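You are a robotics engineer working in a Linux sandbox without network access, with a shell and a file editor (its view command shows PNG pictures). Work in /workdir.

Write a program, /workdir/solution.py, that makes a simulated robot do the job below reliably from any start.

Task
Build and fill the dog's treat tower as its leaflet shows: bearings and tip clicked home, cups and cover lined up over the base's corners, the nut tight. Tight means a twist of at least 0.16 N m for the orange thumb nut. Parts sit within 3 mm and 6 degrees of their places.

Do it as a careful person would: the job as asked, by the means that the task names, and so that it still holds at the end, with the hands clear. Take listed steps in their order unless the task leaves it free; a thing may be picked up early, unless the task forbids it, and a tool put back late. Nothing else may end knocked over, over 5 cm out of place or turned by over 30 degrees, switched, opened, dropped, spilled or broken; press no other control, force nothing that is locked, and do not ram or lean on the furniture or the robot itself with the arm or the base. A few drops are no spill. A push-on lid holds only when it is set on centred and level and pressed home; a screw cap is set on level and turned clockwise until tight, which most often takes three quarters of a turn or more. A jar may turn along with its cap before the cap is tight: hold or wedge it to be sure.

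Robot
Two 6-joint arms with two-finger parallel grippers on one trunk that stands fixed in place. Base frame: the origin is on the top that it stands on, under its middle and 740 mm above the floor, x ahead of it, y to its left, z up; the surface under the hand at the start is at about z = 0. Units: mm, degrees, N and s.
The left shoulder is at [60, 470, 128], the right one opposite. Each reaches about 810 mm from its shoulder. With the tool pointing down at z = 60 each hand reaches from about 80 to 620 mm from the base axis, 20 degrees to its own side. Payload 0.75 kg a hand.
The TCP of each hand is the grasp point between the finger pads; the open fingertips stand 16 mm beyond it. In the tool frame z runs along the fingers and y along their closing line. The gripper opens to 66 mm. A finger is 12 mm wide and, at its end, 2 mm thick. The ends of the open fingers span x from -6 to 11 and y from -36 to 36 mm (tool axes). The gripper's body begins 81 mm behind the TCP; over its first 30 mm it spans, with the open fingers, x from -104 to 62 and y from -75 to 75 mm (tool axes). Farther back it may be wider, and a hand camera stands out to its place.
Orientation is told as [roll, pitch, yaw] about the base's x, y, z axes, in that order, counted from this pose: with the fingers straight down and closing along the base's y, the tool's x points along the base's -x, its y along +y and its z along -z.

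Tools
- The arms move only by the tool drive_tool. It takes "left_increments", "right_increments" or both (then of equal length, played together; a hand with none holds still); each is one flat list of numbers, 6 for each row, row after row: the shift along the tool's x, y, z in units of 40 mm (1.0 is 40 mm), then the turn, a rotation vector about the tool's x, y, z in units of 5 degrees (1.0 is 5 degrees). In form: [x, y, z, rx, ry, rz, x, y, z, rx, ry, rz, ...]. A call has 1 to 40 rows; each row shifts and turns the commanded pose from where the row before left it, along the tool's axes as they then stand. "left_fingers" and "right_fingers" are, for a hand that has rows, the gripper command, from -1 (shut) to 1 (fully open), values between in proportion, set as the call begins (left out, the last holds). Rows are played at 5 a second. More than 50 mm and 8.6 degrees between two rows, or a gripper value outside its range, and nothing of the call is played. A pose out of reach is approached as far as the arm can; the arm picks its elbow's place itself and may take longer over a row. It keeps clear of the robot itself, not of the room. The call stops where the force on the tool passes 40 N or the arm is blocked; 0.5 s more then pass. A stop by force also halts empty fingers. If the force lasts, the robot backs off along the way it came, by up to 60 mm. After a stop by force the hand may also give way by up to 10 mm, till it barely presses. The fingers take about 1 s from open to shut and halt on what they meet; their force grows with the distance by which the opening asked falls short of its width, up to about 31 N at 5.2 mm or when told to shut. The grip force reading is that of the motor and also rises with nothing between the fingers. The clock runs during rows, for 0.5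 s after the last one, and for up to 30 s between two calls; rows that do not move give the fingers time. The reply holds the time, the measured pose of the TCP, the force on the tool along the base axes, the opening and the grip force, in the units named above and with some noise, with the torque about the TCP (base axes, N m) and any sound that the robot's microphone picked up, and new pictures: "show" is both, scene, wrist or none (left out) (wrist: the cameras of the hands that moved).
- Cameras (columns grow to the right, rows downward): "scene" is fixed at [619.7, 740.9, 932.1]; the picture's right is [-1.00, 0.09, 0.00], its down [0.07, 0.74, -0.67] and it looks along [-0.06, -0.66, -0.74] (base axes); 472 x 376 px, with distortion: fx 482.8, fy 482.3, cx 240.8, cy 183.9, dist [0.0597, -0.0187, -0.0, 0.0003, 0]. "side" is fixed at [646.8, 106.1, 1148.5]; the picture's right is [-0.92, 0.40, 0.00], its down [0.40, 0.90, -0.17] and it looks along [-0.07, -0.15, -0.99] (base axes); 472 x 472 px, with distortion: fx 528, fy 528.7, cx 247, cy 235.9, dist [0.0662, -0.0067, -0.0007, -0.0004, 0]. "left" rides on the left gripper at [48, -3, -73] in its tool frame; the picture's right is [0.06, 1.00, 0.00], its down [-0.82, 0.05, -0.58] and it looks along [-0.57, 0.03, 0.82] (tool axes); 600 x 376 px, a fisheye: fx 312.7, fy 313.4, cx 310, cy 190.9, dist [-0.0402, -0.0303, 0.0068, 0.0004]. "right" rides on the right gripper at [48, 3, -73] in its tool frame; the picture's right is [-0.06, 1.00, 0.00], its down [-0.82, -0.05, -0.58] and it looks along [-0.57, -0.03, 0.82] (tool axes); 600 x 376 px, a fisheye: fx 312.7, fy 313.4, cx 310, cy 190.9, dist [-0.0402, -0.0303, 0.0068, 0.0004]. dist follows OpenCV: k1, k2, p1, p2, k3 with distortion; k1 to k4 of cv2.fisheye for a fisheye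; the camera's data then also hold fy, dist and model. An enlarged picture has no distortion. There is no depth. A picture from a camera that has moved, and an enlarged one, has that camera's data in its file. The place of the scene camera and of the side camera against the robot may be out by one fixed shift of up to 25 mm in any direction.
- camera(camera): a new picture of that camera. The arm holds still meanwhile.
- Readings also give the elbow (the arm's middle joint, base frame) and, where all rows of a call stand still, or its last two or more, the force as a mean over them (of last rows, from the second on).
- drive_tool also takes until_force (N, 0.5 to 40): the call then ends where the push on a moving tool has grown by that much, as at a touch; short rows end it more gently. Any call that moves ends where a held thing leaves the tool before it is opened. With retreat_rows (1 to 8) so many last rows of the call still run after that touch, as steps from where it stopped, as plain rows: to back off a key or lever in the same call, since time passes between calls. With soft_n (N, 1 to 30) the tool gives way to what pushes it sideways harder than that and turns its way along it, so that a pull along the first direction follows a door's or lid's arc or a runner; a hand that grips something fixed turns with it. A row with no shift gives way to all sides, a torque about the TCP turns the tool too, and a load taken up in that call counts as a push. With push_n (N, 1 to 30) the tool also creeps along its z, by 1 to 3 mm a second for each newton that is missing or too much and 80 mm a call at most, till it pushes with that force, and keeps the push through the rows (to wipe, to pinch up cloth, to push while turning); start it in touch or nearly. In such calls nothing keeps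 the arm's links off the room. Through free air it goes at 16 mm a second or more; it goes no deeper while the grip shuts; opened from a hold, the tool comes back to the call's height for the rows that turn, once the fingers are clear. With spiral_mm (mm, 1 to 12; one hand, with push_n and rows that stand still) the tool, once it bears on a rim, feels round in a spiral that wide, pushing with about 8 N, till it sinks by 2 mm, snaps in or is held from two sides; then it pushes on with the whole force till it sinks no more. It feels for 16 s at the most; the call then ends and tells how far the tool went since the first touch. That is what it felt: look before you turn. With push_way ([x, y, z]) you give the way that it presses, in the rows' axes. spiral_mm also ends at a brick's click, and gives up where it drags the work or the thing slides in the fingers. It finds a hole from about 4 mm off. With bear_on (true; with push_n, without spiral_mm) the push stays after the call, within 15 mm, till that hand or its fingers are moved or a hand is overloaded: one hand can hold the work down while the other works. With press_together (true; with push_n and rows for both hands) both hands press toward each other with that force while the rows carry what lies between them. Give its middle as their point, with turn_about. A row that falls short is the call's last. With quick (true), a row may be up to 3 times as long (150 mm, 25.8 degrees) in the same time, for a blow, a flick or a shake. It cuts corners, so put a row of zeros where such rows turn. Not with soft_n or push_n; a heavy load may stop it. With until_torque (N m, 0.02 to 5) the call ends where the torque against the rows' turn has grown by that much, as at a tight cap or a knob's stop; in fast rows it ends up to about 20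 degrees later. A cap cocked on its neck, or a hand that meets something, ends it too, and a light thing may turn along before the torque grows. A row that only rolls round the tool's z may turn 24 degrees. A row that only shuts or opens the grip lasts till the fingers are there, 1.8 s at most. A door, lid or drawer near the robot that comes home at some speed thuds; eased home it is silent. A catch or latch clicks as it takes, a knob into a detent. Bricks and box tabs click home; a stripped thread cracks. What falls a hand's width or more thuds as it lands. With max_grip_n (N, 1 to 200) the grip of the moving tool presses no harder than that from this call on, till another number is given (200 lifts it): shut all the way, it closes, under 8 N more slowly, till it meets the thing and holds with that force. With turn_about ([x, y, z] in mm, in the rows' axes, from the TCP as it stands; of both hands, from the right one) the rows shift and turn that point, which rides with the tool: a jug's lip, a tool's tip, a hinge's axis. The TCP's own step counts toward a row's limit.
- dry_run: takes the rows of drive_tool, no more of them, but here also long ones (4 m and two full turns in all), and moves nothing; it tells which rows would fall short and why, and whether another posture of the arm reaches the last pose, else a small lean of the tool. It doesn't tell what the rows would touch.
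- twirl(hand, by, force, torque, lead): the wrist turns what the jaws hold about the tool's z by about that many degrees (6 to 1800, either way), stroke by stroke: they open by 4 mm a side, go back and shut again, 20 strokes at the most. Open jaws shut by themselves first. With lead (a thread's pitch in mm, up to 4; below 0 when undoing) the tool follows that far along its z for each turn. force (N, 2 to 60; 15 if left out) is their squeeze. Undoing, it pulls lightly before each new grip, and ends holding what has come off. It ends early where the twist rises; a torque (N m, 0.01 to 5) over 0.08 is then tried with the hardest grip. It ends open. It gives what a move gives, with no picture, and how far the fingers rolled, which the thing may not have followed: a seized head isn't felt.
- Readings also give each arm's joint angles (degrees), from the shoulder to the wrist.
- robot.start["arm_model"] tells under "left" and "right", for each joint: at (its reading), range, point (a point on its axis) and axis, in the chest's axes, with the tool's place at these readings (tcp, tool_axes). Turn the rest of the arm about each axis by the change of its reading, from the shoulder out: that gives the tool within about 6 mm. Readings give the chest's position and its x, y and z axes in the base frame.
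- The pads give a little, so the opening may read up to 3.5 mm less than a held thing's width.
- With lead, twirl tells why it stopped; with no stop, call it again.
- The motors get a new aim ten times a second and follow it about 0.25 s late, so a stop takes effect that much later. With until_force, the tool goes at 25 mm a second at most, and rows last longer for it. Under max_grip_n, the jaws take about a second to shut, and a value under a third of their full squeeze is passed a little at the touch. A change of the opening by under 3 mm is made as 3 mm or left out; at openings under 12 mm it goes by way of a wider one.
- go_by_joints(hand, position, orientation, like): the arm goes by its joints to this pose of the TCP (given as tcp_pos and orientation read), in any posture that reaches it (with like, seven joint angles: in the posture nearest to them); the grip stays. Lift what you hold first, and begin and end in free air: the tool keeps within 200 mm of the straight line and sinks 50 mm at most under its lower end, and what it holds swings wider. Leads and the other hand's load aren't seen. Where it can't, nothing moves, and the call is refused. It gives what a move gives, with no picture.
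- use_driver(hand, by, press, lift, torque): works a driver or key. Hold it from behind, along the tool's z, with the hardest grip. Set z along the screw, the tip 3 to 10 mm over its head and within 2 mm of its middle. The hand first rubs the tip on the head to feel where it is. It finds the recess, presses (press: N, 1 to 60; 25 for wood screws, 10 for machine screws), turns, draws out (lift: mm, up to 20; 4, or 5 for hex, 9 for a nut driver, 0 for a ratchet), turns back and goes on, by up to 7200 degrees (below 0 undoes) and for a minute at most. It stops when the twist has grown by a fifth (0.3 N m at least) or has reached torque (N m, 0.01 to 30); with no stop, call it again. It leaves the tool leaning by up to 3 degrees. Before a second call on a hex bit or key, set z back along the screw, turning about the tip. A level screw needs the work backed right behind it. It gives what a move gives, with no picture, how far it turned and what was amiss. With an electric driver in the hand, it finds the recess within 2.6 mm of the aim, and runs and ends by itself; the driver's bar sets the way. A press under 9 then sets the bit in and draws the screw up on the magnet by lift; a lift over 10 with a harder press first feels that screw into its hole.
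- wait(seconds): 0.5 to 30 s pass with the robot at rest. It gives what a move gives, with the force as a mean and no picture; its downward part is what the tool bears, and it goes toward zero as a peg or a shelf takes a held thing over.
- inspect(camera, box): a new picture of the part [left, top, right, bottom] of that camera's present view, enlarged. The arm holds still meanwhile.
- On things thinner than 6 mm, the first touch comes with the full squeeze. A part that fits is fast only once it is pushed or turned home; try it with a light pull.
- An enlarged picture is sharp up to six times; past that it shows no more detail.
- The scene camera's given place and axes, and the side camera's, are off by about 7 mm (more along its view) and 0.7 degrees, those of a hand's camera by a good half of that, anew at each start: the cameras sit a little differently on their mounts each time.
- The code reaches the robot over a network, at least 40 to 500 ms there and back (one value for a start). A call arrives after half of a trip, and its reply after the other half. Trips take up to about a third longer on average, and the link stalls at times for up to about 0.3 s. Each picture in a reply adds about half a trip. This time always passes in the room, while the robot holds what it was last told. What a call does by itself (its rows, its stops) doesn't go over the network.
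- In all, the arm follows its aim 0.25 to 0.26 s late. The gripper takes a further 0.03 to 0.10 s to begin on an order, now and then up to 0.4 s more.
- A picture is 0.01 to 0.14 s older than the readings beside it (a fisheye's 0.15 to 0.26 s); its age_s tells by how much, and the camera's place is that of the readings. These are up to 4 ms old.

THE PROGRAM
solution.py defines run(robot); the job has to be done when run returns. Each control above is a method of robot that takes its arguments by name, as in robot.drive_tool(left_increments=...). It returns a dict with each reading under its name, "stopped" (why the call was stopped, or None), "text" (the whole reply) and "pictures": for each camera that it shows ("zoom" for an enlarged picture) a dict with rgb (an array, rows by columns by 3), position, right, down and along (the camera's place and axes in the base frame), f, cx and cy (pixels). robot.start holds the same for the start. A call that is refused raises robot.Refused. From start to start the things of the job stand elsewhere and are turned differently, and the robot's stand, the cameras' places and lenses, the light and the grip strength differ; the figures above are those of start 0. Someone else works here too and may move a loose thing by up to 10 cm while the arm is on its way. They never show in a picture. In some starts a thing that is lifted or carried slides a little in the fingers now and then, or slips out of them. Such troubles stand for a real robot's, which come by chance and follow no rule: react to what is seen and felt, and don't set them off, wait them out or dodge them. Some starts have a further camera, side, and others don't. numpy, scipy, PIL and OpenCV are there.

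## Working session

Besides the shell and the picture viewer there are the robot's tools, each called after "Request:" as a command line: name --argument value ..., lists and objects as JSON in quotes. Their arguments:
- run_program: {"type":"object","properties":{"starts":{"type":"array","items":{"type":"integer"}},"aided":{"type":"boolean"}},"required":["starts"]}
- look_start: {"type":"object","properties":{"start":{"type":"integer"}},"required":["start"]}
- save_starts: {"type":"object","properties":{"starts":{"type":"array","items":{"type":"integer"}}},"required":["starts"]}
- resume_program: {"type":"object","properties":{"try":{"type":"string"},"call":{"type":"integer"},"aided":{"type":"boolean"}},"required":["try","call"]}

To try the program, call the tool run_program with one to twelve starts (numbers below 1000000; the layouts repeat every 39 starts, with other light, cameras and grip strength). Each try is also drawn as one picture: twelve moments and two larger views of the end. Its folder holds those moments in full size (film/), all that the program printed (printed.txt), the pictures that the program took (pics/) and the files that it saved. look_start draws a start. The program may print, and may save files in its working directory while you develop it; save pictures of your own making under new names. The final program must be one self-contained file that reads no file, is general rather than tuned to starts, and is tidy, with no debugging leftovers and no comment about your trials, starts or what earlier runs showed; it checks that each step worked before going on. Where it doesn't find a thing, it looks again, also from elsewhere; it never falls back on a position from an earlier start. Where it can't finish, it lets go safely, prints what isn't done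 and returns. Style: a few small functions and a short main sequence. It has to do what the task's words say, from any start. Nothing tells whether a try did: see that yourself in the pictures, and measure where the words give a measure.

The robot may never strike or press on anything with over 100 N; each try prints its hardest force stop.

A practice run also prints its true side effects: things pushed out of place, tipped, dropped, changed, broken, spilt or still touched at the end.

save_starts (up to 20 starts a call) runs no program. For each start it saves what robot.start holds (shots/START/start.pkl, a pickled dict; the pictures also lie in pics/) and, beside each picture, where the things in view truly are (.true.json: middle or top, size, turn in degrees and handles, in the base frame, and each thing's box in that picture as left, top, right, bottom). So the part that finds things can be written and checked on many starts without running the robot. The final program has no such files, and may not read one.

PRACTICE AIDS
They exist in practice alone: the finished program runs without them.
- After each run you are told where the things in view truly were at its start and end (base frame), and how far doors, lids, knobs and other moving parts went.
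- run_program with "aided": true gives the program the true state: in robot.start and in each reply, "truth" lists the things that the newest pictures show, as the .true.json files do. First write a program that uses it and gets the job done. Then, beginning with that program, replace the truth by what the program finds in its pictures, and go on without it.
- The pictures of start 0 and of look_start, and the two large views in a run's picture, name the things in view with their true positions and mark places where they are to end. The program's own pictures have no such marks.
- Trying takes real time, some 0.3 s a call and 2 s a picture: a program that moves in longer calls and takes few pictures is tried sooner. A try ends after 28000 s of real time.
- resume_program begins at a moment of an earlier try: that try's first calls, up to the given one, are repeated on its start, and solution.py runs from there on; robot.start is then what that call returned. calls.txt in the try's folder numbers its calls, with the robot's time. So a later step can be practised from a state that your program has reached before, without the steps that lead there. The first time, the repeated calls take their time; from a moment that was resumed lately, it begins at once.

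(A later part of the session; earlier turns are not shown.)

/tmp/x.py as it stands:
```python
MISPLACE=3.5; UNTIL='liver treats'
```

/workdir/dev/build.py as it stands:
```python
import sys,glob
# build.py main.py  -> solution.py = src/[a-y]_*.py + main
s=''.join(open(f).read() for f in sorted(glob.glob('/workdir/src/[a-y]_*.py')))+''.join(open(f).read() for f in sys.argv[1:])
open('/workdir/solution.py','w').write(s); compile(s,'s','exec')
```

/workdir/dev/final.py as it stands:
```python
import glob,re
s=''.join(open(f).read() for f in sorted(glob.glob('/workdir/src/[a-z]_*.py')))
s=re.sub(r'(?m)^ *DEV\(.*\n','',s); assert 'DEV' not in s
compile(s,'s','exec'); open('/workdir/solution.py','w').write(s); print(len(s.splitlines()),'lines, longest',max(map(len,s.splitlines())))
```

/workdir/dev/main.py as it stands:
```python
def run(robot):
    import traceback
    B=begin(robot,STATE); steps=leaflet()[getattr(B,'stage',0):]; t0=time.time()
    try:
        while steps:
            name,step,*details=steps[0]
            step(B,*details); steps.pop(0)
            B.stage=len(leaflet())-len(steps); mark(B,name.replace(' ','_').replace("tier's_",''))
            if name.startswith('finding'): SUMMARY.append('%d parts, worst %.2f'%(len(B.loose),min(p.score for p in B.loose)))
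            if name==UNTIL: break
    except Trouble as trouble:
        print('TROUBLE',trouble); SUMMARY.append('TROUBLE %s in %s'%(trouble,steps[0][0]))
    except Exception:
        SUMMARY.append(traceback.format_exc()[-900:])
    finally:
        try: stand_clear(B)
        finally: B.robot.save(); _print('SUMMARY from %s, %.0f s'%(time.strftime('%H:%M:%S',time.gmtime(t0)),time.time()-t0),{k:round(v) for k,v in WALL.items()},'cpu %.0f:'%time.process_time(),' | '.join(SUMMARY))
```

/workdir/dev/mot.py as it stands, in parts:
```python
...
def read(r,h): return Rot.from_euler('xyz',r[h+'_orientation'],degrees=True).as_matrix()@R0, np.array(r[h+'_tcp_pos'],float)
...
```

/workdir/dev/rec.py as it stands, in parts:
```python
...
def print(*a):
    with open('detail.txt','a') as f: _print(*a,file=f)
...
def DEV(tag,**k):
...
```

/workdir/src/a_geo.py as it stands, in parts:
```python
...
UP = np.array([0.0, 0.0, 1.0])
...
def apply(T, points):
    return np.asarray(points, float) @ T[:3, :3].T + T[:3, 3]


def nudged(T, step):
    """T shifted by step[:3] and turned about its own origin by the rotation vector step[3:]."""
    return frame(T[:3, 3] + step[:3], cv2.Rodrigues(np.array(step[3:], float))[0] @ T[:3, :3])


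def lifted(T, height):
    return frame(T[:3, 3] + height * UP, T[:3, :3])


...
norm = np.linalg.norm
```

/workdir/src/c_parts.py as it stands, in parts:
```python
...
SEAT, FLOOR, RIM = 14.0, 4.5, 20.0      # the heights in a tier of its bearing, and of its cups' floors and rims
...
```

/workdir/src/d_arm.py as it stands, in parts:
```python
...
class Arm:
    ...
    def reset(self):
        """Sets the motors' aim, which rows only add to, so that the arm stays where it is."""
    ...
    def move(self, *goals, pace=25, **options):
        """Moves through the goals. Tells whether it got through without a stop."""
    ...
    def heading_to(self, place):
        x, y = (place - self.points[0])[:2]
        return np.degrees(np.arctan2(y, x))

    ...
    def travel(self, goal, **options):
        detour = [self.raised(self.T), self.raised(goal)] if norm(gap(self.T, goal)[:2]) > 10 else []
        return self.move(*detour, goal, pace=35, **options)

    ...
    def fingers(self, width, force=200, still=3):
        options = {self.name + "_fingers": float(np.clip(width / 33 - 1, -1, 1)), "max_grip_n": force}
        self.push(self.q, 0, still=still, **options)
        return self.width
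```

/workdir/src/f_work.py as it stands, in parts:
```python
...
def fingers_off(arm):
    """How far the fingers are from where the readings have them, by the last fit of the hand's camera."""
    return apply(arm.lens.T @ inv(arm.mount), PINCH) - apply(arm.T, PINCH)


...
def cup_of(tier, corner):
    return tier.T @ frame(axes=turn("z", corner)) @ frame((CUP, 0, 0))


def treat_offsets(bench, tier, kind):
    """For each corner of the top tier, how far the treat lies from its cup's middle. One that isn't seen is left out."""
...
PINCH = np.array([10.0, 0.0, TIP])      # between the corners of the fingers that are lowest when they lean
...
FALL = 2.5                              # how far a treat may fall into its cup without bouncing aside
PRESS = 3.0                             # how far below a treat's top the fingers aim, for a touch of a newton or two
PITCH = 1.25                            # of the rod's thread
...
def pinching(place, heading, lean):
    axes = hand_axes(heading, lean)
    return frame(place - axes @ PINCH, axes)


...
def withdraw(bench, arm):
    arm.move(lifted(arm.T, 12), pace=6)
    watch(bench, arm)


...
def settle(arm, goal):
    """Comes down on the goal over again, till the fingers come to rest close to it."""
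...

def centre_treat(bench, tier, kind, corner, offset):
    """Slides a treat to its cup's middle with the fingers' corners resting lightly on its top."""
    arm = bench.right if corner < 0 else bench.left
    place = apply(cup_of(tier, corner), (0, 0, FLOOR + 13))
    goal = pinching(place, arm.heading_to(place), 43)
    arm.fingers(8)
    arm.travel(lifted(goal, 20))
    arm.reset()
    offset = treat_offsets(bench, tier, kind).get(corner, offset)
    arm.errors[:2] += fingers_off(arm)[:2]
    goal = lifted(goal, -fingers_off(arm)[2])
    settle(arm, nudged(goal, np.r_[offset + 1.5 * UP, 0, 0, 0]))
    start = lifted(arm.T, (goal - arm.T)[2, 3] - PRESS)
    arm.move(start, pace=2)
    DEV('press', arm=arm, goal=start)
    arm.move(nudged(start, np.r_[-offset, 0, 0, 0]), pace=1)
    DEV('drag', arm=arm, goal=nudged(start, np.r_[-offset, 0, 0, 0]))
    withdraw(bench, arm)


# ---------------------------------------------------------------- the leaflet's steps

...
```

```bash
cd /workdir && for s in 3207 3203 3200 3101; do echo == $s; sed -n '/offsets/,$p' runs/059_start$s/detail.txt | grep -v -E "align|yaws|TRUTH" | awk '/^settle/{l=$0;next} {if(l!=""){print l; l=""} print}' | cut -c1-150 | sed 's/  */ /g' | head -34; done
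```

```text
== 3207
d020 offsets [0.97 0.91 1. ] [2.7 0.5] [3. 1.] [-2.5 2.2] twist -0.3 cams [ 0. 0.2 -1.4] [ 0.2 1.3 -0.8]
d021 offsets [0.97 1. 0.92] [2.6 0.2] [2.8 1. ] [-2.7 2.1] twist -0.4 cams [-0.1 0.3 0. ] [-0.1 1.2 -0.6]
settle off [-0.42 -0.41 -0.2 ] w 7.8 F [ 1.8 -0.1 1.4] 
press off [ 0.97 -0.63 2.55] w 7.8 F [-0.5 0.4 3.8] 
drag off [ 0.1 -0.3 2.73] w 7.8 F [-3.1 3.9 2.3] 
d023 offsets [0.97 0.91 0.97] [2.7 0.5] [3. 1.1] [-0.4 -0. ] twist -0.2 cams [-0.4 0.4 -1.9] [-0.1 1.3 -0.9]
d024 offsets [0.97 1. 1. ] [2.5 0.1] [2.9 0.8] [-0.5 -0.1] twist -0.2 cams [ 0.2 -0. -0. ] [-0.1 1.3 -0.9]
settle off [0.3 0.37 0.05] w 7.3 F [-0.3 0.5 1.2] 
press off [ 0.87 -0.16 2.51] w 7.3 F [-0.8 1.2 4.4] 
drag off [1.77 0.12 2.55] w 7.3 F [ 4.4 -4.1 -1.2] 
d026 offsets [0.97 0.94 0.9 ] [2.7 0.4] [1.4 0.3] [-0.6 -0.1] twist -0.2 cams [-0.8 0.3 -1.9] [-0.4 1. -1.3]
d027 offsets [1. 0.94 1. ] [2.8 0.6] [1.3 0.6] [-0.4 0.2] twist -0.3 cams [-0.4 0.2 -2.1] [ 0.2 -0.2 -1.3]
settle off [-0.24 0.56 -0.67] w 8.6 F [0.9 0.7 2.6] 
press off [0.64 0.87 2.42] w 8.6 F [-0.4 0.5 4. ] 
drag off [ 1.39 -0.57 2.82] w 8.6 F [ 5.9 4.2 -0.2] 
d029 offsets [0.94 0.94 0.94] [ 1.1 -0.9] [1.3 0.4] [-0.6 0. ] twist -0.3 cams [-0.5 0. -1.5] [-0.1 0.6 -1.6]
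the liver treats lie 1.4 1.4 0.6 mm from their cups' middles
# liver_treats call 296
== 3203
d020 offsets [1. 1. 0.97] [ 3.8 -1.4] [-2.5 -0.8] [ 2.8 -0.5] twist 0.6 cams [ 2.1 0.2 -1. ] [ 0.2 0.1 -1. ]
d021 offsets [1. 0.94 1. ] [ 3.7 -1.3] [-2.5 -0.5] [ 2.9 -0.5] twist 0.6 cams [ 2.2 0.2 -1.2] [ 0.5 -0.2 -1.8]
settle off [-0. 0.06 -1.25] w 8.4 F [0.8 0.6 1.5] 
press off [0.86 0.39 2.55] w 8.4 F [0.9 0.9 3.5] 
drag off [ 2.97 -0.93 2.76] w 8.4 F [4.1 4.1 0. ] 
d023 offsets [0.97 0.97 0.97] [ 2.4 -1. ] [-2.4 -0.8] [ 2.8 -0.5] twist 0.5 cams [ 2.1 -0.3 -1.2] [-0.4 0.1 -0.8]
d024 offsets [0.97 1. 1. ] [ 2.3 -1.2] [-2.5 -0.7] [ 2.7 -0.7] twist 0.4 cams [ 0.3 -0. -0.7] [-0.3 0.6 -1.4]
settle off [ 0.78 0.37 -0.2 ] w 8.4 F [0.6 0.1 1.7] 
press off [ 0.21 -0.8 2.76] w 8.4 F [ 0.4 -0.9 4.1] 
drag off [1.41 0.41 2.55] w 8.4 F [ 3.3 -4.2 -0.3] 
d026 offsets [0.94 1. 0.97] [ 2.3 -1.1] [-2.6 -0.8] [2. 0.5] twist 0.5 cams [ 2. -0.1 -1.3] [-0. 0.4 -1.4]
d027 offsets [0.94 1. 1. ] [ 2.2 -1.3] [-2.3 -0.8] [2.1 0.2] twist 0.7 cams [ 0.8 -0.6 -0.3] [ 0.3 0.2 -1.2]
settle off [0.01 0.35 0. ] w 8.4 F [ 0.6 -0.6 2.1] 
press off [ 0.71 -0.4 2.78] w 8.4 F [ 0.7 -0.9 3.7] 
drag off [-1.07 -2.16 2.97] w 8.4 F [-3. 1.5 2.7] 
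d029 offsets [0.94 1. 0.97] [ 2.4 -1.1] [-1.2 -1.5] [2. 0.5] twist 0.5 cams [ 1.2 0.6 -1.1] [-0.1 0.2 -1.1]
d030 offsets [1. 0.94 1. ] [ 2.3 -1. ] [-1.3 -1.1] [2.1 0.6] twist 0.5 cams [ 1.5 0.8 -1.2] [-0. 0. -1.8]
settle off [-0.14 -0.02 -0.63] w 7.8 F [-0.5 1.2 1.9] 
press off [1.15 0.48 2.55] w 7.8 F [0.4 1.2 3. ] 
drag off [ 2.7 -0.99 2.65] w 7.8 F [5.3 4.3 0.2] 
d032 offsets [0.94 0.97 0.97] [ 2.1 -0.7] [-1.1 -1.6] [2. 0.4] twist 0.4 cams [ 1.3 0.6 -1. ] [-0.2 0.1 -1. ]
d033 offsets [1. 0.97 1. ] [ 2. -0.6] [-1.3 -1.1] [2.1 0.5] twist 0.5 cams [ 1.4 0.6 -1.2] [ 0.1 0.1 -1.8]
settle off [-0.05 0.36 -0.05] w 8.1 F [1. 0.7 1.7] 
press off [1.05 0.42 2.55] w 8.1 F [0.3 1.2 4.1] 
drag off [ 1.97 -0.02 2.64] w 7.8 F [3.8 3. 0. ] 
d035 offsets [1. 0.97 0.97] [ 1.5 -0.2] [-1.1 -1.5] [2. 0.4] twist 0.4 cams [ 1. 0.3 -1.2] [-0.3 0.1 -1.2]
d036 offsets [1. 1. 1.] [ 1.4 -0.3] [-1.5 -1.4] [1.9 0.3] twist 0.4 cams [-0.7 0.6 -0.9] [-0.6 -0.1 -1.3]
settle off [-0.3 0.19 -0.82] w 7.5 F [-0.9 -0.2 2. ] 
press off [ 0.5 -0.96 2.34] w 7.5 F [-0.7 -1.5 3.6] 
drag off [ 2.26 -0.49 2.2 ] w 7.5 F [ 4.3 -4.1 1.3] 
d038 offsets [1. 1. 0.97] [ 1.5 -0.2] [-1.2 -1.5] [2.3 0. ] twist 0.4 cams [ 1.9 -0.4 -1.3] [-0.2 0.4 -1.1]
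the liver treats lie 1.5 2.0 2.3 mm from their cups' middles
# liver_treats call 365
== 3200
d020 offsets [0.97 0.97 1. ] [ 3.6 -4. ] [-0.8 -2.9] [-1.4 -2. ] twist 0.8 cams [-0.1 -0. -1.5] [ 0.1 -0.6 -1.5]
d021 offsets [0.91 0.97 1. ] [ 3.4 -4. ] [-1. -2.6] [-1.4 -1.8] twist 0.7 cams [ 0.1 -0. -1.6] [ 0.6 -0.5 -1.7]
settle off [ 0.42 -0.13 0.64] w 8.5 F [1.1 0.6 1.4] 
press off [0.74 0.55 2.33] w 8.5 F [0.1 0.5 3.3] 
drag off [ 4.34 -1.95 2.04] w 8.5 F [ 0.6 -1.3 4.2] 
d023 offsets [0.9 1. 1. ] [ 4.5 -2. ] [-0.9 -2.9] [-1.3 -2. ] twist 0.9 cams [-0.4 -0.6 -2.1] [-0.5 -0.6 -1.5]
d024 offsets [0.91 0.97 0.97] [ 4.5 -1.8] [-1.1 -2.5] [-1.3 -1.8] twist 0.7 cams [ 0. -0.4 -1.9] [-0.2 0. -1.9]
settle off [ 0.32 -0.15 -0.27] w 7.0 F [1.5 0.9 1.8] 
press off [0.34 0.37 2.29] w 7.0 F [-0.8 -0.8 4.6] 
drag off [2.26 0.39 2.72] w 7.0 F [ 4.4 2.8 -1.2] 
d026 offsets [1. 1. 1.] [ 3.6 -0.5] [-0.9 -3. ] [-1.3 -2. ] twist 0.9 cams [-0.6 -0.3 -1.8] [-0.3 -0.6 -1.2]
d027 offsets [1. 0.97 0.97] [ 3.6 -0.2] [-1. -2.6] [-1.2 -1.8] twist 0.6 cams [-0. -0.1 -1.7] [ 0.1 -0.3 -1.8]
settle off [-0.3 0.21 -0.69] w 8.5 F [0.1 0.1 1.3] 
press off [1.32 0.51 2.21] w 8.5 F [-0.8 -0.5 3.9] 
drag off [ 1.82 -0.79 2.61] w 8.5 F [ 6.1 4. -1. ] 
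d029 offsets [0.97 1. 1. ] [ 1.6 -0.9] [-0.9 -2.9] [-1.3 -2. ] twist 0.8 cams [-0.2 -0.6 -1.5] [-0.2 -0.4 -1.4]
d030 offsets [0.97 1. 1. ] [ 1.6 -1.2] [-0.8 -2.8] [-1.3 -2.1] twist 0.9 cams [ 0.3 -0.3 -0.6] [-0. -0.8 -1.3]
settle off [-0.42 -0.02 -0.1 ] w 8.5 F [0.4 0.6 2.2] 
press off [ 1.23 -0.75 2.75] w 8.5 F [-0.8 1.5 3.9] 
drag off [-0.63 -2.17 3.09] w 8.5 F [ 4.1 -4.3 -1.1] 
d032 offsets [0.94 1. 1. ] [ 1.7 -1. ] [-1.2 -1.8] [-1.3 -2. ] twist 0.8 cams [-0.4 0.2 -1.8] [-0.9 -0.1 -1. ]
d033 offsets [0.97 1. 1. ] [ 1.6 -1. ] [-1.3 -1.7] [-1.5 -2.2] twist 0.7 cams [-0.1 -0.1 -0.3] [-1.1 -0. -0.7]
settle off [-0.07 -0.4 -0.15] w 7.4 F [-1.6 1.5 1.8] 
press off [ 0.54 -0.99 3.04] w 7.4 F [-0.8 0.6 4.8] 
drag off [-0.59 -3.55 2.8 ] w 7.4 F [ 1. -2.1 4.6] 
d035 offsets [0.94 1. 1. ] [ 1.7 -0.9] [-1.2 -1.9] [-0.3 -3.4] twist 0.8 cams [-0.6 0.1 -1.8] [-0.7 0.3 -0.9]
d036 offsets [0.97 1. 0.96] [ 1.6 -1. ] [-1.3 -1.7] [-0.4 -3.5] twist 0.5 cams [ 0.1 0.1 -0.7] [-1.1 0.4 -1.1]
settle off [ 0.2 -0.25 -0.65] w 8.5 F [-0.7 0.8 1. ] 
press off [ 0.49 -1.09 2.24] w 8.5 F [-1.8 2.6 5. ] 
drag off [ 0.08 -2.15 2.87] w 8.5 F [ 4. -5.3 0.2] 
d038 offsets [0.97 1. 1. ] [ 1.6 -1. ] [-1.3 -1.8] [ 0.2 -1.9] twist 0.8 cams [-0.3 0.1 -2.1] [-0.5 0.1 -1.3]
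the liver treats lie 1.9 2.2 1.9 mm from their cups' middles
# liver_treats call 368
== 3101
d020 offsets [0.97 0.91 0.97] [-2.7 1.9] [-3.4 1.9] [0.2 3.8] twist -0.6 cams [ 0.7 -0.1 -1.6] [-0.8 0.3 -1. ]
d021 offsets [0.97 1. 1. ] [-2.8 1.7] [-3.2 1.5] [0.1 3.6] twist -0.7 cams [ 0.2 -0.6 -0.8] [-0.7 0.1 -1.2]
settle off [ 0.13 -0.17 -0.79] w 7.2 F [-0.6 -0.3 1.3] 
press off [ 1.4 -1.03 2.84] w 7.2 F [-0.5 0.2 3.9] 
drag off [ 1.42 -1.44 2.91] w 7.2 F [-4. 2.7 2.9] 
d023 offsets [0.97 0.97 0.97] [-2.6 1.9] [ 0.9 -1. ] [0.1 3.7] twist -0.7 cams [ 0.3 0.8 -1.2] [-0.9 0.5 -0.9]
d024 offsets [0.93 1. 0.98] [-2.8 1.9] [ 1.2 -1.1] [-0. 3.6] twist -0.8 cams [-0.1 0.4 -1.3] [-1.1 0.5 -0.9]
settle off [ 0.12 -0.2 -1.22] w 7.2 F [ 0.4 -0.2 1.9] 
press off [ 0.96 -1.67 2.36] w 7.2 F [0. 0. 4.2] 
drag off [ 2.64 -0.21 2.35] w 7.2 F [-0.8 3.4 2.6] 
d026 offsets [0.97 0.9 1. ] [-2.7 1.8] [ 1.1 -0.9] [2.2 0.5] twist -0.7 cams [ 0.6 0.4 -1.2] [-1.1 0.4 -1.1]
d027 offsets [1. 0.9 1. ] [-2.3 2. ] [ 1. -0.6] [2.2 0.8] twist -0.6 cams [ 0.7 0.4 -1.4] [-0.2 -0.8 -1.9]
settle off [ 0.24 0.46 -0.23] w 7.6 F [ 0.8 -0.4 1.4] 
press off [1.2 1.15 2.5 ] w 7.6 F [-0.4 -0.5 3.2] 
drag off [-0.94 2.67 2.45] w 7.6 F [-2.8 -1.5 4.3] 
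d029 offsets [1. 1. 1.] [-1.6 2.8] [ 0.9 -0.9] [2.2 0.5] twist -0.7 cams [ 1. -0.3 -0.9] [ 0.2 0.9 -1.3]
d030 offsets [1. 0.87 1. ] [-1.3 2.9] [ 1. -0.7] [2.2 0.8] twist -0.7 cams [ 1.1 -0.1 -1. ] [ 0.3 -0.1 -2. ]
settle off [ 0.36 -0.37 0.64] w 7.2 F [ 0.8 -0.1 1.2] 
press off [0.05 0.23 2.36] w 7.2 F [-0.8 0.2 3.3] 
drag off [-1.04 3.38 2.16] w 7.2 F [-0.1 1.5 4.3] 
d032 offsets [0.97 0.84 1. ] [-1. 3.1] [ 1.1 -0.9] [2.2 0.6] twist -0.6 cams [ 0.7 -0.4 -1.1] [-0.6 0.5 -1.4]
d033 offsets [1. 0.87 1. ] [-0.9 3.2] [ 0.9 -0.5] [2.2 0.6] twist -0.7 cams [ 1.2 -0.2 -1. ] [ 0. 0.2 -2.1]
settle off [ 0.62 -0.25 -0.19] w 7.2 F [ 0. -0.1 1.4] 
press off [0.45 1.06 2.7 ] w 7.2 F [-1.5 -0.3 3.8] 
drag off [-0.47 2.27 2.59] w 7.2 F [ 1.7 1.5 -0.4] 
d035 offsets [0.97 0.84 1. ] [-0.7 2.2] [ 1. -0.8] [2.2 0.6] twist -0.5 cams [ 0.4 -0.3 -1.3] [-0.1 -0.2 -1.6]
d036 offsets [1. 0.9 1. ] [-0.5 2.4] [ 0.9 -0.7] [2.2 0.8] twist -0.8 cams [ 1. -0.1 -1.3] [-0. -0.2 -2.2]
settle off [ 0.56 0.01 -0.22] w 8.7 F [ 0.1 -0.5 1.9] 
press off [0.5 1.19 2.61] w 8.7 F [-1.3 -0.1 4.5] 
drag off [0.24 0.81 2.8 ] w 8.7 F [4.1 3.5 0. ] 
d038 offsets [0.97 0.84 1. ] [0.3 0.9] [ 1. -0.8] [2.2 0.6] twist -0.6 cams [ 0.8 -0.2 -1.1] [-0.3 0.6 -1.4]
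the liver treats lie 0.9 1.3 2.3 mm from their cups' middles
# liver_treats call 367
```

```bash
cd /workdir && python3 - <<'E'
p='src/f_work.py'; s=open(p).read()
old=s[s.index('def centre_treat('):s.index("# ---------------------------------------------------------------- the leaflet's steps")]
s=s.replace(old,'''def drag(arm, height, shift):
    """Bears lightly on what lies under the fingers and shifts it, aiming farther for as long as the arm lags."""
    end, target = apply(arm.T, PINCH) + shift, lifted(arm.T, height - apply(arm.T, PINCH)[2] - PRESS)
    arm.move(target, pace=2)
    for gain in (1, 0.7, 0.7, 0.7, 0.5, 0.5, 0.5):
        miss = (end - apply(arm.T, PINCH)) * (1, 1, 0)
        DEV('drag', miss=miss[:2].round(1).tolist(), z=round(float(apply(arm.T, PINCH)[2] - height), 1), F=arm.force.tolist())
        if norm(miss) < 0.7:
            return
        target = nudged(target, np.r_[gain * miss, 0, 0, 0])
        arm.move(target, pace=3)


def centre_treat(bench, tier, kind, corner, offset):
    """Slides a treat to its cup's middle, with the hand that doesn't have to reach across the rod."""
    arm = bench.right if corner < 0 else bench.left
    place = apply(cup_of(tier, corner), (0, 0, FLOOR + 13))
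    arm.fingers(8)
    arm.travel(pinching(place + 20 * UP, arm.heading_to(place), 43))
    arm.reset()
    offset = treat_offsets(bench, tier, kind).get(corner, offset)
    arm.errors[:2] += fingers_off(arm)[:2]
    place[2] -= fingers_off(arm)[2]
    settle(arm, pinching(place + offset + 1.5 * UP, arm.heading_to(place), 43))
    drag(arm, place[2], -offset)
    withdraw(bench, arm)


''')
s=s.replace("PRESS = 3.0 ","PRESS = 2.2 ")
open(p,'w').write(s)
E
echo "MISPLACE=3.5; UNTIL='oat treats'" > /tmp/x.py && python3 dev/build.py dev/rec.py /tmp/x.py dev/main.py
```

```text
(no output)
```

Request:
run_program --starts '[3207,3203,3200,3101,3115,3210]' --aided true

```text
start 3207: the program ran to its end; ended at 1199 s after 856 calls; force stops 0; side effects: none; picture: runs/060_start3207/film.png
truly, at the start (base frame, mm): cup tier middle [601.0, -170.0, 19.0], turned 90.0 degrees; liver treat middle [625.0, 195.0, 17.0], turned 90.0 degrees; liver treat middle [570.0, 255.0, 17.0], turned 140.0 degrees; liver treat middle [515.0, 315.0, 17.0], turned -170.0 degrees; cup tier middle [455.0, -315.0, 19.0], turned 90.0 degrees; spinach treat middle [570.0, 195.0, 17.0], turned 115.0 degrees; spinach treat middle [515.0, 255.0, 17.0], turned 165.0 degrees; spinach treat middle [625.0, 315.0, 17.0], turned -145.0 degrees; cup tier middle [601.0, -315.0, 19.0], turned 90.0 degrees; oat treat middle [515.0, 195.0, 17.0], turned 140.0 degrees; oat treat middle [625.0, 255.0, 17.0], turned -170.0 degrees; oat treat middle [570.0, 315.0, 17.0], turned -120.0 degrees; treat tower cover middle [455.0, -170.0, 17.0], turned 90.0 degrees; skate bearing middle [430.0, 180.0, 19.0], turned 90.0 degrees; skate bearing middle [430.0, 240.0, 19.0], turned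 90.0 degrees; skate bearing middle [430.0, 300.0, 19.0], turned 90.0 degrees
truly, at the end (base frame, mm): cup tier middle [492.0, -9.0, 31.0], turned 90.0 degrees; liver treat middle [529.0, -50.0, 32.0], turned 63.0 degrees; liver treat middle [529.0, 32.0, 32.0], turned 143.0 degrees; liver treat middle [456.0, -8.0, 32.0], turned -165.0 degrees; cup tier middle [492.0, -9.0, 52.0], turned 90.0 degrees; spinach treat middle [527.0, -50.0, 53.0], turned 102.0 degrees; spinach treat middle [529.0, 33.0, 53.0], turned -180.0 degrees; spinach treat middle [455.0, -9.0, 52.0], turned -161.0 degrees; cup tier middle [493.0, -9.0, 73.0], turned 90.0 degrees; oat treat middle [526.0, -51.0, 74.0], turned 138.0 degrees; oat treat middle [529.0, 34.0, 74.0], turned 176.0 degrees; oat treat middle [456.0, -9.0, 73.0], turned -130.0 degrees; treat tower cover middle [455.0, -170.0, 17.0], turned 90.0 degrees; skate bearing middle [504.0, -9.0, 39.0], turned 128.0 degrees; skate bearing middle [504.0, -9.0, 60.0], turned 95.0 degrees; skate bearing middle [504.0, -9.0, 81.0], turned 94.0 degrees
SUMMARY from 21:29:01, 1688 s {'go_by_joints': 37, 'drive_tool': 1310, 'camera': 19, 'inspect': 272} cpu 55: 18 parts, worst 0.31 | found [ 604.77 -115.47    9.  ] | off 3.9 3.1 3.1 | off 3.6 3.1 3.2 | off 0.4 3.1 3.1 | off 0.2 2.9 3.1 | off 0.4 1.1 3.1 | off 0.2 1.1 3.0 | off 0.4 1.1 0.7 | off 2.8 3.2 3.4 | off 2.7 3.2 3.4 | off 2.7 3.1 1.0 | off 2.5 3.0 1.0 | off 2.6 0.5 1.1 | off 2.5 0.7 1.2 | off 1.1 0.5 1.0 | off 3.7 3.4 3.0 | off 3.6 3.3 3.0 | off 1.6 3.4 3.0 | off 1.9 3.7 2.9 | off 1.6 1.7 3.2 | off 1.8 1.9 3.3 | off 2.0 1.5 0.2

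start 3203: the program ran to its end; ended at 1104 s after 824 calls; force stops 0; side effects: none; picture: runs/060_start3203/film.png
truly, at the start (base frame, mm): cup tier middle [601.0, -170.0, 19.0], turned 90.0 degrees; liver treat middle [625.0, 195.0, 17.0], turned 90.0 degrees; liver treat middle [570.0, 255.0, 17.0], turned 140.0 degrees; liver treat middle [515.0, 315.0, 17.0], turned -170.0 degrees; cup tier middle [455.0, -315.0, 19.0], turned 90.0 degrees; spinach treat middle [570.0, 195.0, 17.0], turned 115.0 degrees; spinach treat middle [515.0, 255.0, 17.0], turned 165.0 degrees; spinach treat middle [625.0, 315.0, 17.0], turned -145.0 degrees; cup tier middle [601.0, -315.0, 19.0], turned 90.0 degrees; oat treat middle [515.0, 195.0, 17.0], turned 140.0 degrees; oat treat middle [625.0, 255.0, 17.0], turned -170.0 degrees; oat treat middle [570.0, 315.0, 17.0], turned -120.0 degrees; treat tower cover middle [455.0, -170.0, 17.0], turned 90.0 degrees; skate bearing middle [430.0, 180.0, 19.0], turned 90.0 degrees; skate bearing middle [430.0, 240.0, 19.0], turned 90.0 degrees; skate bearing middle [430.0, 300.0, 19.0], turned 90.0 degrees
truly, at the end (base frame, mm): cup tier middle [492.0, -10.0, 31.0], turned 90.0 degrees; liver treat middle [528.0, -52.0, 32.0], turned 56.0 degrees; liver treat middle [527.0, 32.0, 32.0], turned 139.0 degrees; liver treat middle [457.0, -9.0, 32.0], turned -167.0 degrees; cup tier middle [492.0, -10.0, 52.0], turned 91.0 degrees; spinach treat middle [528.0, -50.0, 53.0], turned 97.0 degrees; spinach treat middle [527.0, 32.0, 53.0], turned -179.0 degrees; spinach treat middle [457.0, -9.0, 52.0], turned -165.0 degrees; cup tier middle [492.0, -10.0, 73.0], turned 91.0 degrees; oat treat middle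 [529.0, -52.0, 74.0], turned 136.0 degrees; oat treat middle [527.0, 34.0, 74.0], turned 177.0 degrees; oat treat middle [457.0, -10.0, 73.0], turned -142.0 degrees; treat tower cover middle [455.0, -170.0, 17.0], turned 90.0 degrees; skate bearing middle [504.0, -10.0, 39.0], turned 116.0 degrees; skate bearing middle [504.0, -10.0, 60.0], turned 109.0 degrees; skate bearing middle [504.0, -10.0, 81.0], turned 96.0 degrees
SUMMARY from 21:29:18, 1556 s {'go_by_joints': 34, 'drive_tool': 1221, 'camera': 19, 'inspect': 234} cpu 53: 18 parts, worst 0.45 | off 3.5 3.7 2.9 | off 3.5 3.7 3.0 | off 3.5 0.4 2.9 | off 3.4 0.5 3.0 | off 2.2 0.5 2.9 | off 2.2 0.5 2.8 | off 2.0 0.4 1.0 | off 2.0 0.5 1.1 | off 1.1 0.4 1.0 | off 4.9 4.9 1.4 | off 4.9 4.8 1.4 | off 0.5 4.9 1.3 | off 0.5 5.0 1.3 | off 0.7 0.8 1.3 | missed  | found [572.3  320.67   8.05] | off 3.6 3.5 3.3 | off 3.5 3.7 3.2 | off 1.1 3.5 3.2 | off 1.2 3.2 3.3 | off 1.0 1.7 3.3 | off 1.2 1.6 3.2 | off 1.0 1.6 0.6

start 3200: the program ran to its end; ended at 1507 s after 999 calls; force stops 0; side effects: none; picture: runs/060_start3200/film.png
truly, at the start (base frame, mm): cup tier middle [601.0, -170.0, 19.0], turned 90.0 degrees; liver treat middle [625.0, 195.0, 17.0], turned 90.0 degrees; liver treat middle [570.0, 255.0, 17.0], turned 140.0 degrees; liver treat middle [515.0, 315.0, 17.0], turned -170.0 degrees; cup tier middle [455.0, -315.0, 19.0], turned 90.0 degrees; spinach treat middle [570.0, 195.0, 17.0], turned 115.0 degrees; spinach treat middle [515.0, 255.0, 17.0], turned 165.0 degrees; spinach treat middle [625.0, 315.0, 17.0], turned -145.0 degrees; cup tier middle [601.0, -315.0, 19.0], turned 90.0 degrees; oat treat middle [515.0, 195.0, 17.0], turned 140.0 degrees; oat treat middle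 [625.0, 255.0, 17.0], turned -170.0 degrees; oat treat middle [570.0, 315.0, 17.0], turned -120.0 degrees; treat tower cover middle [455.0, -170.0, 17.0], turned 90.0 degrees; skate bearing middle [430.0, 180.0, 19.0], turned 90.0 degrees; skate bearing middle [430.0, 240.0, 19.0], turned 90.0 degrees; skate bearing middle [430.0, 300.0, 19.0], turned 90.0 degrees
truly, at the end (base frame, mm): cup tier middle [492.0, -9.0, 31.0], turned 90.0 degrees; liver treat middle [528.0, -51.0, 32.0], turned 53.0 degrees; liver treat middle [528.0, 32.0, 32.0], turned 151.0 degrees; liver treat middle [455.0, -11.0, 32.0], turned -169.0 degrees; cup tier middle [492.0, -9.0, 52.0], turned 90.0 degrees; spinach treat middle [526.0, -50.0, 52.0], turned 93.0 degrees; spinach treat middle [528.0, 32.0, 53.0], turned -178.0 degrees; spinach treat middle [455.0, -9.0, 53.0], turned -173.0 degrees; cup tier middle [492.0, -9.0, 73.0], turned 89.0 degrees; oat treat middle [526.0, -50.0, 73.0], turned 136.0 degrees; oat treat middle [528.0, 31.0, 74.0], turned 176.0 degrees; oat treat middle [455.0, -7.0, 74.0], turned -130.0 degrees; treat tower cover middle [455.0, -170.0, 17.0], turned 90.0 degrees; skate bearing middle [504.0, -9.0, 39.0], turned 115.0 degrees; skate bearing middle [504.0, -9.0, 60.0], turned 103.0 degrees; skate bearing middle [504.0, -9.0, 81.0], turned 98.0 degrees
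SUMMARY from 21:29:01, 2145 s {'go_by_joints': 41, 'drive_tool': 1689, 'camera': 22, 'inspect': 337} cpu 62: 18 parts, worst 0.21 | found [553.57 247.58   7.07] | off 3.8 3.3 2.5 | off 3.8 3.1 2.4 | off 1.1 3.4 2.5 | off 1.3 3.5 2.7 | off 1.2 0.6 2.6 | off 1.1 0.5 2.7 | off 1.2 0.6 2.8 | off 1.1 0.5 2.9 | off 1.2 0.6 1.5 | BIND  | BIND  | off 4.5 3.0 2.5 | off 4.5 3.3 2.6 | off 2.4 3.1 2.4 | off 2.3 3.2 2.5 | off 2.3 0.9 2.6 | off 2.2 0.6 2.6 | off 2.3 0.7 1.0 | off 2.6 0.7 1.1 | off 1.0 0.8 1.1 | BIND  | off 2.8 3.9 5.7 | off 2.8 3.9 5.6 | off 3.0 3.9 1.6 | off 3.1 3.9 1.5 | off 2.7 1.3 1.4 | off 2.7 1.1 1.5 | off 1.6 1.3 1.7

start 3101: the program ran to its end; ended at 1292 s after 825 calls; force stops 0; side effects: none; picture: runs/060_start3101/film.png
truly, at the start (base frame, mm): cup tier middle [601.0, -170.0, 19.0], turned 90.0 degrees; liver treat middle [625.0, 195.0, 17.0], turned 90.0 degrees; liver treat middle [570.0, 255.0, 17.0], turned 140.0 degrees; liver treat middle [515.0, 315.0, 17.0], turned -170.0 degrees; cup tier middle [455.0, -315.0, 19.0], turned 90.0 degrees; spinach treat middle [570.0, 195.0, 17.0], turned 115.0 degrees; spinach treat middle [515.0, 255.0, 17.0], turned 165.0 degrees; spinach treat middle [625.0, 315.0, 17.0], turned -145.0 degrees; cup tier middle [601.0, -315.0, 19.0], turned 90.0 degrees; oat treat middle [515.0, 195.0, 17.0], turned 140.0 degrees; oat treat middle [625.0, 255.0, 17.0], turned -170.0 degrees; oat treat middle [570.0, 315.0, 17.0], turned -120.0 degrees; treat tower cover middle [455.0, -170.0, 17.0], turned 90.0 degrees; skate bearing middle [430.0, 180.0, 19.0], turned 90.0 degrees; skate bearing middle [430.0, 240.0, 19.0], turned 90.0 degrees; skate bearing middle [430.0, 300.0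, 19.0], turned 90.0 degrees
truly, at the end (base frame, mm): cup tier middle [492.0, -9.0, 31.0], turned 88.0 degrees; liver treat middle [527.0, -51.0, 32.0], turned 52.0 degrees; liver treat middle [529.0, 32.0, 32.0], turned 133.0 degrees; liver treat middle [457.0, -7.0, 32.0], turned -169.0 degrees; cup tier middle [492.0, -9.0, 52.0], turned 90.0 degrees; spinach treat middle [527.0, -50.0, 53.0], turned 93.0 degrees; spinach treat middle [527.0, 32.0, 53.0], turned 178.0 degrees; spinach treat middle [456.0, -8.0, 53.0], turned -172.0 degrees; cup tier middle [492.0, -9.0, 73.0], turned 90.0 degrees; oat treat middle [527.0, -52.0, 74.0], turned 132.0 degrees; oat treat middle [527.0, 33.0, 74.0], turned 171.0 degrees; oat treat middle [455.0, -9.0, 74.0], turned -132.0 degrees; treat tower cover middle [455.0, -170.0, 17.0], turned 90.0 degrees; skate bearing middle [504.0, -9.0, 39.0], turned 115.0 degrees; skate bearing middle [504.0, -9.0, 60.0], turned 108.0 degrees; skate bearing middle [504.0, -9.0, 81.0], turned 100.0 degrees
SUMMARY from 21:29:01, 1817 s {'go_by_joints': 37, 'drive_tool': 1363, 'camera': 20, 'inspect': 348} cpu 53: 18 parts, worst 0.37 | off 3.4 4.4 3.6 | off 3.3 4.3 3.5 | off 3.2 0.4 3.6 | off 3.4 0.2 3.4 | off 3.3 0.5 0.8 | off 3.2 0.7 1.0 | off 0.4 0.4 0.8 | off 3.7 4.3 3.1 | off 3.5 4.3 3.3 | off 3.4 1.0 3.2 | off 3.3 1.0 3.2 | off 0.8 1.0 3.2 | off 1.0 1.1 3.1 | off 0.9 1.1 1.0 | off 3.9 2.0 3.4 | off 3.4 2.0 3.4 | off 1.5 2.1 3.6 | off 1.5 2.1 3.4 | off 1.6 2.1 0.9 | off 1.7 2.2 1.1 | off 1.6 0.8 0.9

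start 3115: the program ran to its end; ended at 1285 s after 836 calls; force stops 0; side effects: none; picture: runs/060_start3115/film.png
truly, at the start (base frame, mm): cup tier middle [601.0, -170.0, 19.0], turned 90.0 degrees; liver treat middle [625.0, 195.0, 17.0], turned 90.0 degrees; liver treat middle [570.0, 255.0, 17.0], turned 140.0 degrees; liver treat middle [515.0, 315.0, 17.0], turned -170.0 degrees; cup tier middle [455.0, -315.0, 19.0], turned 90.0 degrees; spinach treat middle [570.0, 195.0, 17.0], turned 115.0 degrees; spinach treat middle [515.0, 255.0, 17.0], turned 165.0 degrees; spinach treat middle [625.0, 315.0, 17.0], turned -145.0 degrees; cup tier middle [601.0, -315.0, 19.0], turned 90.0 degrees; oat treat middle [515.0, 195.0, 17.0], turned 140.0 degrees; oat treat middle [625.0, 255.0, 17.0], turned -170.0 degrees; oat treat middle [570.0, 315.0, 17.0], turned -120.0 degrees; treat tower cover middle [455.0, -170.0, 17.0], turned 90.0 degrees; skate bearing middle [430.0, 180.0, 19.0], turned 90.0 degrees; skate bearing middle [430.0, 240.0, 19.0], turned 90.0 degrees; skate bearing middle [430.0, 300.0, 19.0], turned 90.0 degrees
truly, at the end (base frame, mm): cup tier middle [492.0, -10.0, 31.0], turned 90.0 degrees; liver treat middle [527.0, -51.0, 32.0], turned 62.0 degrees; liver treat middle [529.0, 33.0, 32.0], turned 143.0 degrees; liver treat middle [456.0, -9.0, 32.0], turned -165.0 degrees; cup tier middle [492.0, -10.0, 52.0], turned 90.0 degrees; spinach treat middle [527.0, -53.0, 52.0], turned 102.0 degrees; spinach treat middle [528.0, 33.0, 53.0], turned -166.0 degrees; spinach treat middle [456.0, -9.0, 53.0], turned -166.0 degrees; cup tier middle [492.0, -10.0, 73.0], turned 91.0 degrees; oat treat middle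 [528.0, -50.0, 73.0], turned 142.0 degrees; oat treat middle [526.0, 34.0, 74.0], turned -178.0 degrees; oat treat middle [456.0, -12.0, 74.0], turned -124.0 degrees; treat tower cover middle [455.0, -170.0, 17.0], turned 90.0 degrees; skate bearing middle [504.0, -10.0, 39.0], turned 121.0 degrees; skate bearing middle [504.0, -10.0, 60.0], turned 112.0 degrees; skate bearing middle [504.0, -9.0, 81.0], turned 100.0 degrees
SUMMARY from 21:29:15, 1738 s {'go_by_joints': 39, 'drive_tool': 1330, 'camera': 22, 'inspect': 301} cpu 52: 18 parts, worst 0.40 | off 4.2 3.1 3.3 | off 4.1 3.0 3.5 | off 2.1 3.1 3.3 | off 2.2 3.2 3.2 | off 2.1 3.1 0.5 | off 2.2 3.2 0.4 | off 2.1 1.8 0.5 | off 2.0 2.0 0.7 | off 0.5 1.8 0.5 | STOP 455  the held thing left the tool; | SLIP spinach [-35.14  89.77  40.  ] | found [446.6   71.71   8.04] | off 3.0 2.8 3.5 | off 3.0 3.0 3.6 | off 2.7 2.5 0.4 | off 2.5 2.8 0.4 | off 1.4 2.6 0.4 | off 1.7 2.6 0.4 | off 1.6 0.6 0.2 | off 3.1 6.1 2.0 | off 2.7 6.1 2.1 | off 3.5 1.1 1.8 | off 3.7 1.4 1.9 | off 1.0 1.3 1.8

start 3210: the program ran to its end; ended at 1424 s after 908 calls; force stops 0; side effects: none; picture: runs/060_start3210/film.png
truly, at the start (base frame, mm): cup tier middle [601.0, -170.0, 19.0], turned 90.0 degrees; liver treat middle [625.0, 195.0, 17.0], turned 90.0 degrees; liver treat middle [570.0, 255.0, 17.0], turned 140.0 degrees; liver treat middle [515.0, 315.0, 17.0], turned -170.0 degrees; cup tier middle [455.0, -315.0, 19.0], turned 90.0 degrees; spinach treat middle [570.0, 195.0, 17.0], turned 115.0 degrees; spinach treat middle [515.0, 255.0, 17.0], turned 165.0 degrees; spinach treat middle [625.0, 315.0, 17.0], turned -145.0 degrees; cup tier middle [601.0, -315.0, 19.0], turned 90.0 degrees; oat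 treat middle [515.0, 195.0, 17.0], turned 140.0 degrees; oat treat middle [625.0, 255.0, 17.0], turned -170.0 degrees; oat treat middle [570.0, 315.0, 17.0], turned -120.0 degrees; treat tower cover middle [455.0, -170.0, 17.0], turned 90.0 degrees; skate bearing middle [430.0, 180.0, 19.0], turned 90.0 degrees; skate bearing middle [430.0, 240.0, 19.0], turned 90.0 degrees; skate bearing middle [430.0, 300.0, 19.0], turned 90.0 degrees
truly, at the end (base frame, mm): cup tier middle [491.0, -10.0, 31.0], turned 90.0 degrees; liver treat middle [527.0, -52.0, 32.0], turned 53.0 degrees; liver treat middle [527.0, 31.0, 32.0], turned 134.0 degrees; liver treat middle [455.0, -9.0, 32.0], turned -170.0 degrees; cup tier middle [491.0, -9.0, 52.0], turned 88.0 degrees; spinach treat middle [526.0, -52.0, 53.0], turned 97.0 degrees; spinach treat middle [528.0, 31.0, 52.0], turned 171.0 degrees; spinach treat middle [457.0, -10.0, 53.0], turned -177.0 degrees; cup tier middle [491.0, -10.0, 73.0], turned 89.0 degrees; oat treat middle [526.0, -52.0, 74.0], turned 136.0 degrees; oat treat middle [528.0, 30.0, 73.0], turned -179.0 degrees; oat treat middle [457.0, -9.0, 74.0], turned -131.0 degrees; treat tower cover middle [455.0, -170.0, 17.0], turned 90.0 degrees; skate bearing middle [503.0, -10.0, 39.0], turned 115.0 degrees; skate bearing middle [504.0, -10.0, 60.0], turned 104.0 degrees; skate bearing middle [503.0, -10.0, 81.0], turned 97.0 degrees
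SUMMARY from 21:29:01, 1979 s {'go_by_joints': 38, 'drive_tool': 1529, 'camera': 27, 'inspect': 333} cpu 58: 18 parts, worst 0.39 | off 3.7 3.9 2.1 | off 3.7 4.0 1.9 | off 3.8 1.0 2.1 | off 3.8 1.0 2.2 | off 0.7 0.9 2.1 | off 0.8 1.0 2.0 | off 0.8 1.0 0.8 | off 2.1 0.7 4.5 | off 2.2 0.5 4.6 | off 2.2 0.4 1.2 | off 2.3 0.6 1.2 | off 0.2 0.4 1.3 | off 1.7 4.0 3.2 | off 1.4 3.6 3.2 | off 2.6 3.0 3.2 | off 2.6 3.0 3.4 | off 2.5 3.4 1.8 | off 2.5 3.2 1.8 | off 2.4 1.7 1.4 | off 2.8 1.8 1.4 | off 0.8 2.1 1.4 | off 0.9 2.1 1.5 | off 0.7 1.0 1.5
```

```bash
cd /workdir && python3 - <<'E'
import glob,ast,numpy as np
R=[ast.literal_eval(l[5:]) for f in glob.glob('runs/060_*/detail.txt') for l in open(f) if l.startswith('drag {')]
F=np.array([r['F'] for r in R]); z=np.array([r['z'] for r in R]); m=np.array([np.hypot(*r['miss']) for r in R])
print(len(R),'readings; Fz median %.1f p95 %.1f max %.1f'%(np.median(F[:,2]),np.percentile(F[:,2],95),F[:,2].max()),'| z',z.min(),np.median(z),z.max(),'| ended within 0.7:',(m<0.7).sum())
E
grep -h "^settle" runs/060_*/detail.txt | sed 's/.*F \[//; s/\].*//' | awk '{print $3}' | sort -n | awk '{a[NR]=$1} END{print "free-air Fz: median",a[int(NR/2)],"p95",a[int(NR*0.95)]}'
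grep -h "^press off\|BIND" runs/060_start3200/detail.txt | cut -c1-140; grep -h "treats lie" runs/060_*/detail.txt | head -20
diff bak/src_14/f_work.py src/f_work.py | grep -v DEV
```

```text
263 readings; Fz median 2.1 p95 4.2 max 5.4 | z -1.9 -0.6 0.6 | ended within 0.7: 43
free-air Fz: median 1.7 p95 2.6
BIND off [0.46 2.13 7.98] w 40.7 F [-5.8 -3.3 12.9] 
BIND off [0.19 1.02 6.39] w 40.7 F [-6.7 -6.4  2.9] 
BIND off [1.1  1.82 7.65] w 41.1 F [-3.3 -2.6 13.6] 
the liver treats lie 0.4 0.4 0.8 mm from their cups' middles
the spinach treats lie 0.9 1.1 1.0 mm from their cups' middles
the oat treats lie 1.6 0.8 0.9 mm from their cups' middles
the liver treats lie 0.5 1.8 0.5 mm from their cups' middles
the spinach treats lie 1.6 0.6 0.2 mm from their cups' middles
the oat treats lie 1.0 1.3 1.8 mm from their cups' middles
the liver treats lie 1.2 0.6 1.5 mm from their cups' middles
the spinach treats lie 1.0 0.8 1.1 mm from their cups' middles
the oat treats lie 1.6 1.3 1.7 mm from their cups' middles
the liver treats lie 1.1 0.4 1.0 mm from their cups' middles
the spinach treats lie 0.7 0.8 1.3 mm from their cups' middles
the oat treats lie 1.0 1.6 0.6 mm from their cups' middles
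the liver treats lie 0.4 1.1 0.7 mm from their cups' middles
the spinach treats lie 1.1 0.5 1.0 mm from their cups' middles
the oat treats lie 2.0 1.5 0.2 mm from their cups' middles
the liver treats lie 0.8 1.0 0.8 mm from their cups' middles
the spinach treats lie 0.2 0.4 1.3 mm from their cups' middles
the oat treats lie 0.7 1.0 1.5 mm from their cups' middles
52a53,57
> def fingers_off(arm):
>     """How far the fingers are from where the readings have them, by the last fit of the hand's camera."""
>     return apply(arm.lens.T @ inv(arm.mount), PINCH) - apply(arm.T, PINCH)
> 
> 
61c66
<     arm.errors[:2] += (apply(arm.lens.T @ inv(arm.mount), PINCH) - apply(arm.T, PINCH))[:2]
---
>     arm.errors[:2] += fingers_off(arm)[:2]
86a92,113
> def cup_of(tier, corner):
>     return tier.T @ frame(axes=turn("z", corner)) @ frame((CUP, 0, 0))
> 
> 
> def treat_offsets(bench, tier, kind):
>     """For each corner of the top tier, how far the treat lies from its cup's middle. One that isn't seen is left out."""
>     views, top = tower_views(bench), Shape(kind, [drum(11.1, 10, 13, 0.8)], hidden=lambda points: points[:, 2] < 11.5)
>     layers = [part for part in bench.tower if part.kind in LOBED]
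>     for view in views:
>         view.pose.doubt = (2, 2, 2, 0.3, 0.3, 0.3)
>     for part in layers[1:]:
>         part.doubt = (0, 0, 0, 0, 0, 3)
>     sights = [(view, part.shape, part) for view in views for part in layers]
>     fit(sights, (5, 4, 3, 2, 1.5, 1))
>     treats = {corner: Pose(lifted(cup_of(tier, corner), FLOOR), (4, 4, 0.5, 0, 0, 0)) for corner in CORNERS}
>     sights = [(view, top, treat) for treat in treats.values() for view in views] + sights
>     scores = np.reshape(fit(sights, (7, 6, 5, 4, 3, 2, 1.5, 1, 0.7))[:6], (3, 2)).max(1)
>     return {corner: (treats[corner].T - cup_of(tier, corner))[:3, 3] * (1, 1, 0)
>             for corner, score in zip(CORNERS, scores) if score > 0.3}
> 
> 
92a120
> PRESS = 2.2                             # how far below a treat's top the fingers aim, for a touch of a newton or two
417a446
424a454,481
> def drag(arm, height, shift):
>     """Bears lightly on what lies under the fingers and shifts it, aiming farther for as long as the arm lags."""
>     end, target = apply(arm.T, PINCH) + shift, lifted(arm.T, height - apply(arm.T, PINCH)[2] - PRESS)
>     arm.move(target, pace=2)
>     for gain in (1, 0.7, 0.7, 0.7, 0.5, 0.5, 0.5):
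>         miss = (end - apply(arm.T, PINCH)) * (1, 1, 0)
>         if norm(miss) < 0.7:
>             return
>         target = nudged(target, np.r_[gain * miss, 0, 0, 0])
>         arm.move(target, pace=3)
> 
> 
> def centre_treat(bench, tier, kind, corner, offset):
>     """Slides a treat to its cup's middle, with the hand that doesn't have to reach across the rod."""
>     arm = bench.right if corner < 0 else bench.left
>     place = apply(cup_of(tier, corner), (0, 0, FLOOR + 13))
>     arm.fingers(8)
>     arm.travel(pinching(place + 20 * UP, arm.heading_to(place), 43))
>     arm.reset()
>     offset = treat_offsets(bench, tier, kind).get(corner, offset)
>     arm.errors[:2] += fingers_off(arm)[:2]
>     place[2] -= fingers_off(arm)[2]
>     settle(arm, pinching(place + offset + 1.5 * UP, arm.heading_to(place), 43))
>     drag(arm, place[2], -offset)
>     withdraw(bench, arm)
> 
> 
482,486c539,540
<     def cup():
<         return tier.T @ frame(axes=turn("z", corner)) @ frame((CUP, 0, 0))
< 
<     deliver(bench, bench.left, kind, None, lambda part: drop_in(bench, bench.left, part, cup()),
<             lambda part: find_in_cup(bench, part, cup()))
---
>     deliver(bench, bench.left, kind, None, lambda part: drop_in(bench, bench.left, part, cup_of(tier, corner)),
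>             lambda part: find_in_cup(bench, part, cup_of(tier, corner)))
491c545
<     for corner in (-60, 60, 180):
---
>     for corner in CORNERS:
493c547,554
<     line_up(bench)
---
>     for tries_left in range(6, -1, -1):
>         line_up(bench)
>         offsets = treat_offsets(bench, tier, kind)
>         corner = max(offsets, key=lambda corner: norm(offsets[corner]), default=None)
>         if corner is None or norm(offsets[corner]) < 2 or not tries_left:
>             break
>         centre_treat(bench, tier, kind, corner, offsets[corner])
>     print(f"the {kind} treats lie", *(f"{norm(offset):.1f}" for offset in offsets.values()), "mm from their cups' middles")
```

```bash
cd /workdir && cp -r src bak/src_15 && python3 dev/final.py && cp solution.py bak/solution_061.py && grep -n -i -E "DEV|misplace|truth|pickle|open\(|3207|trial\b" solution.py; python3 -m pyflakes solution.py 2>/dev/null | head
```

```text
1405 lines, longest 130
426:    score, best = max(trials, key=lambda trial: trial[0])
```

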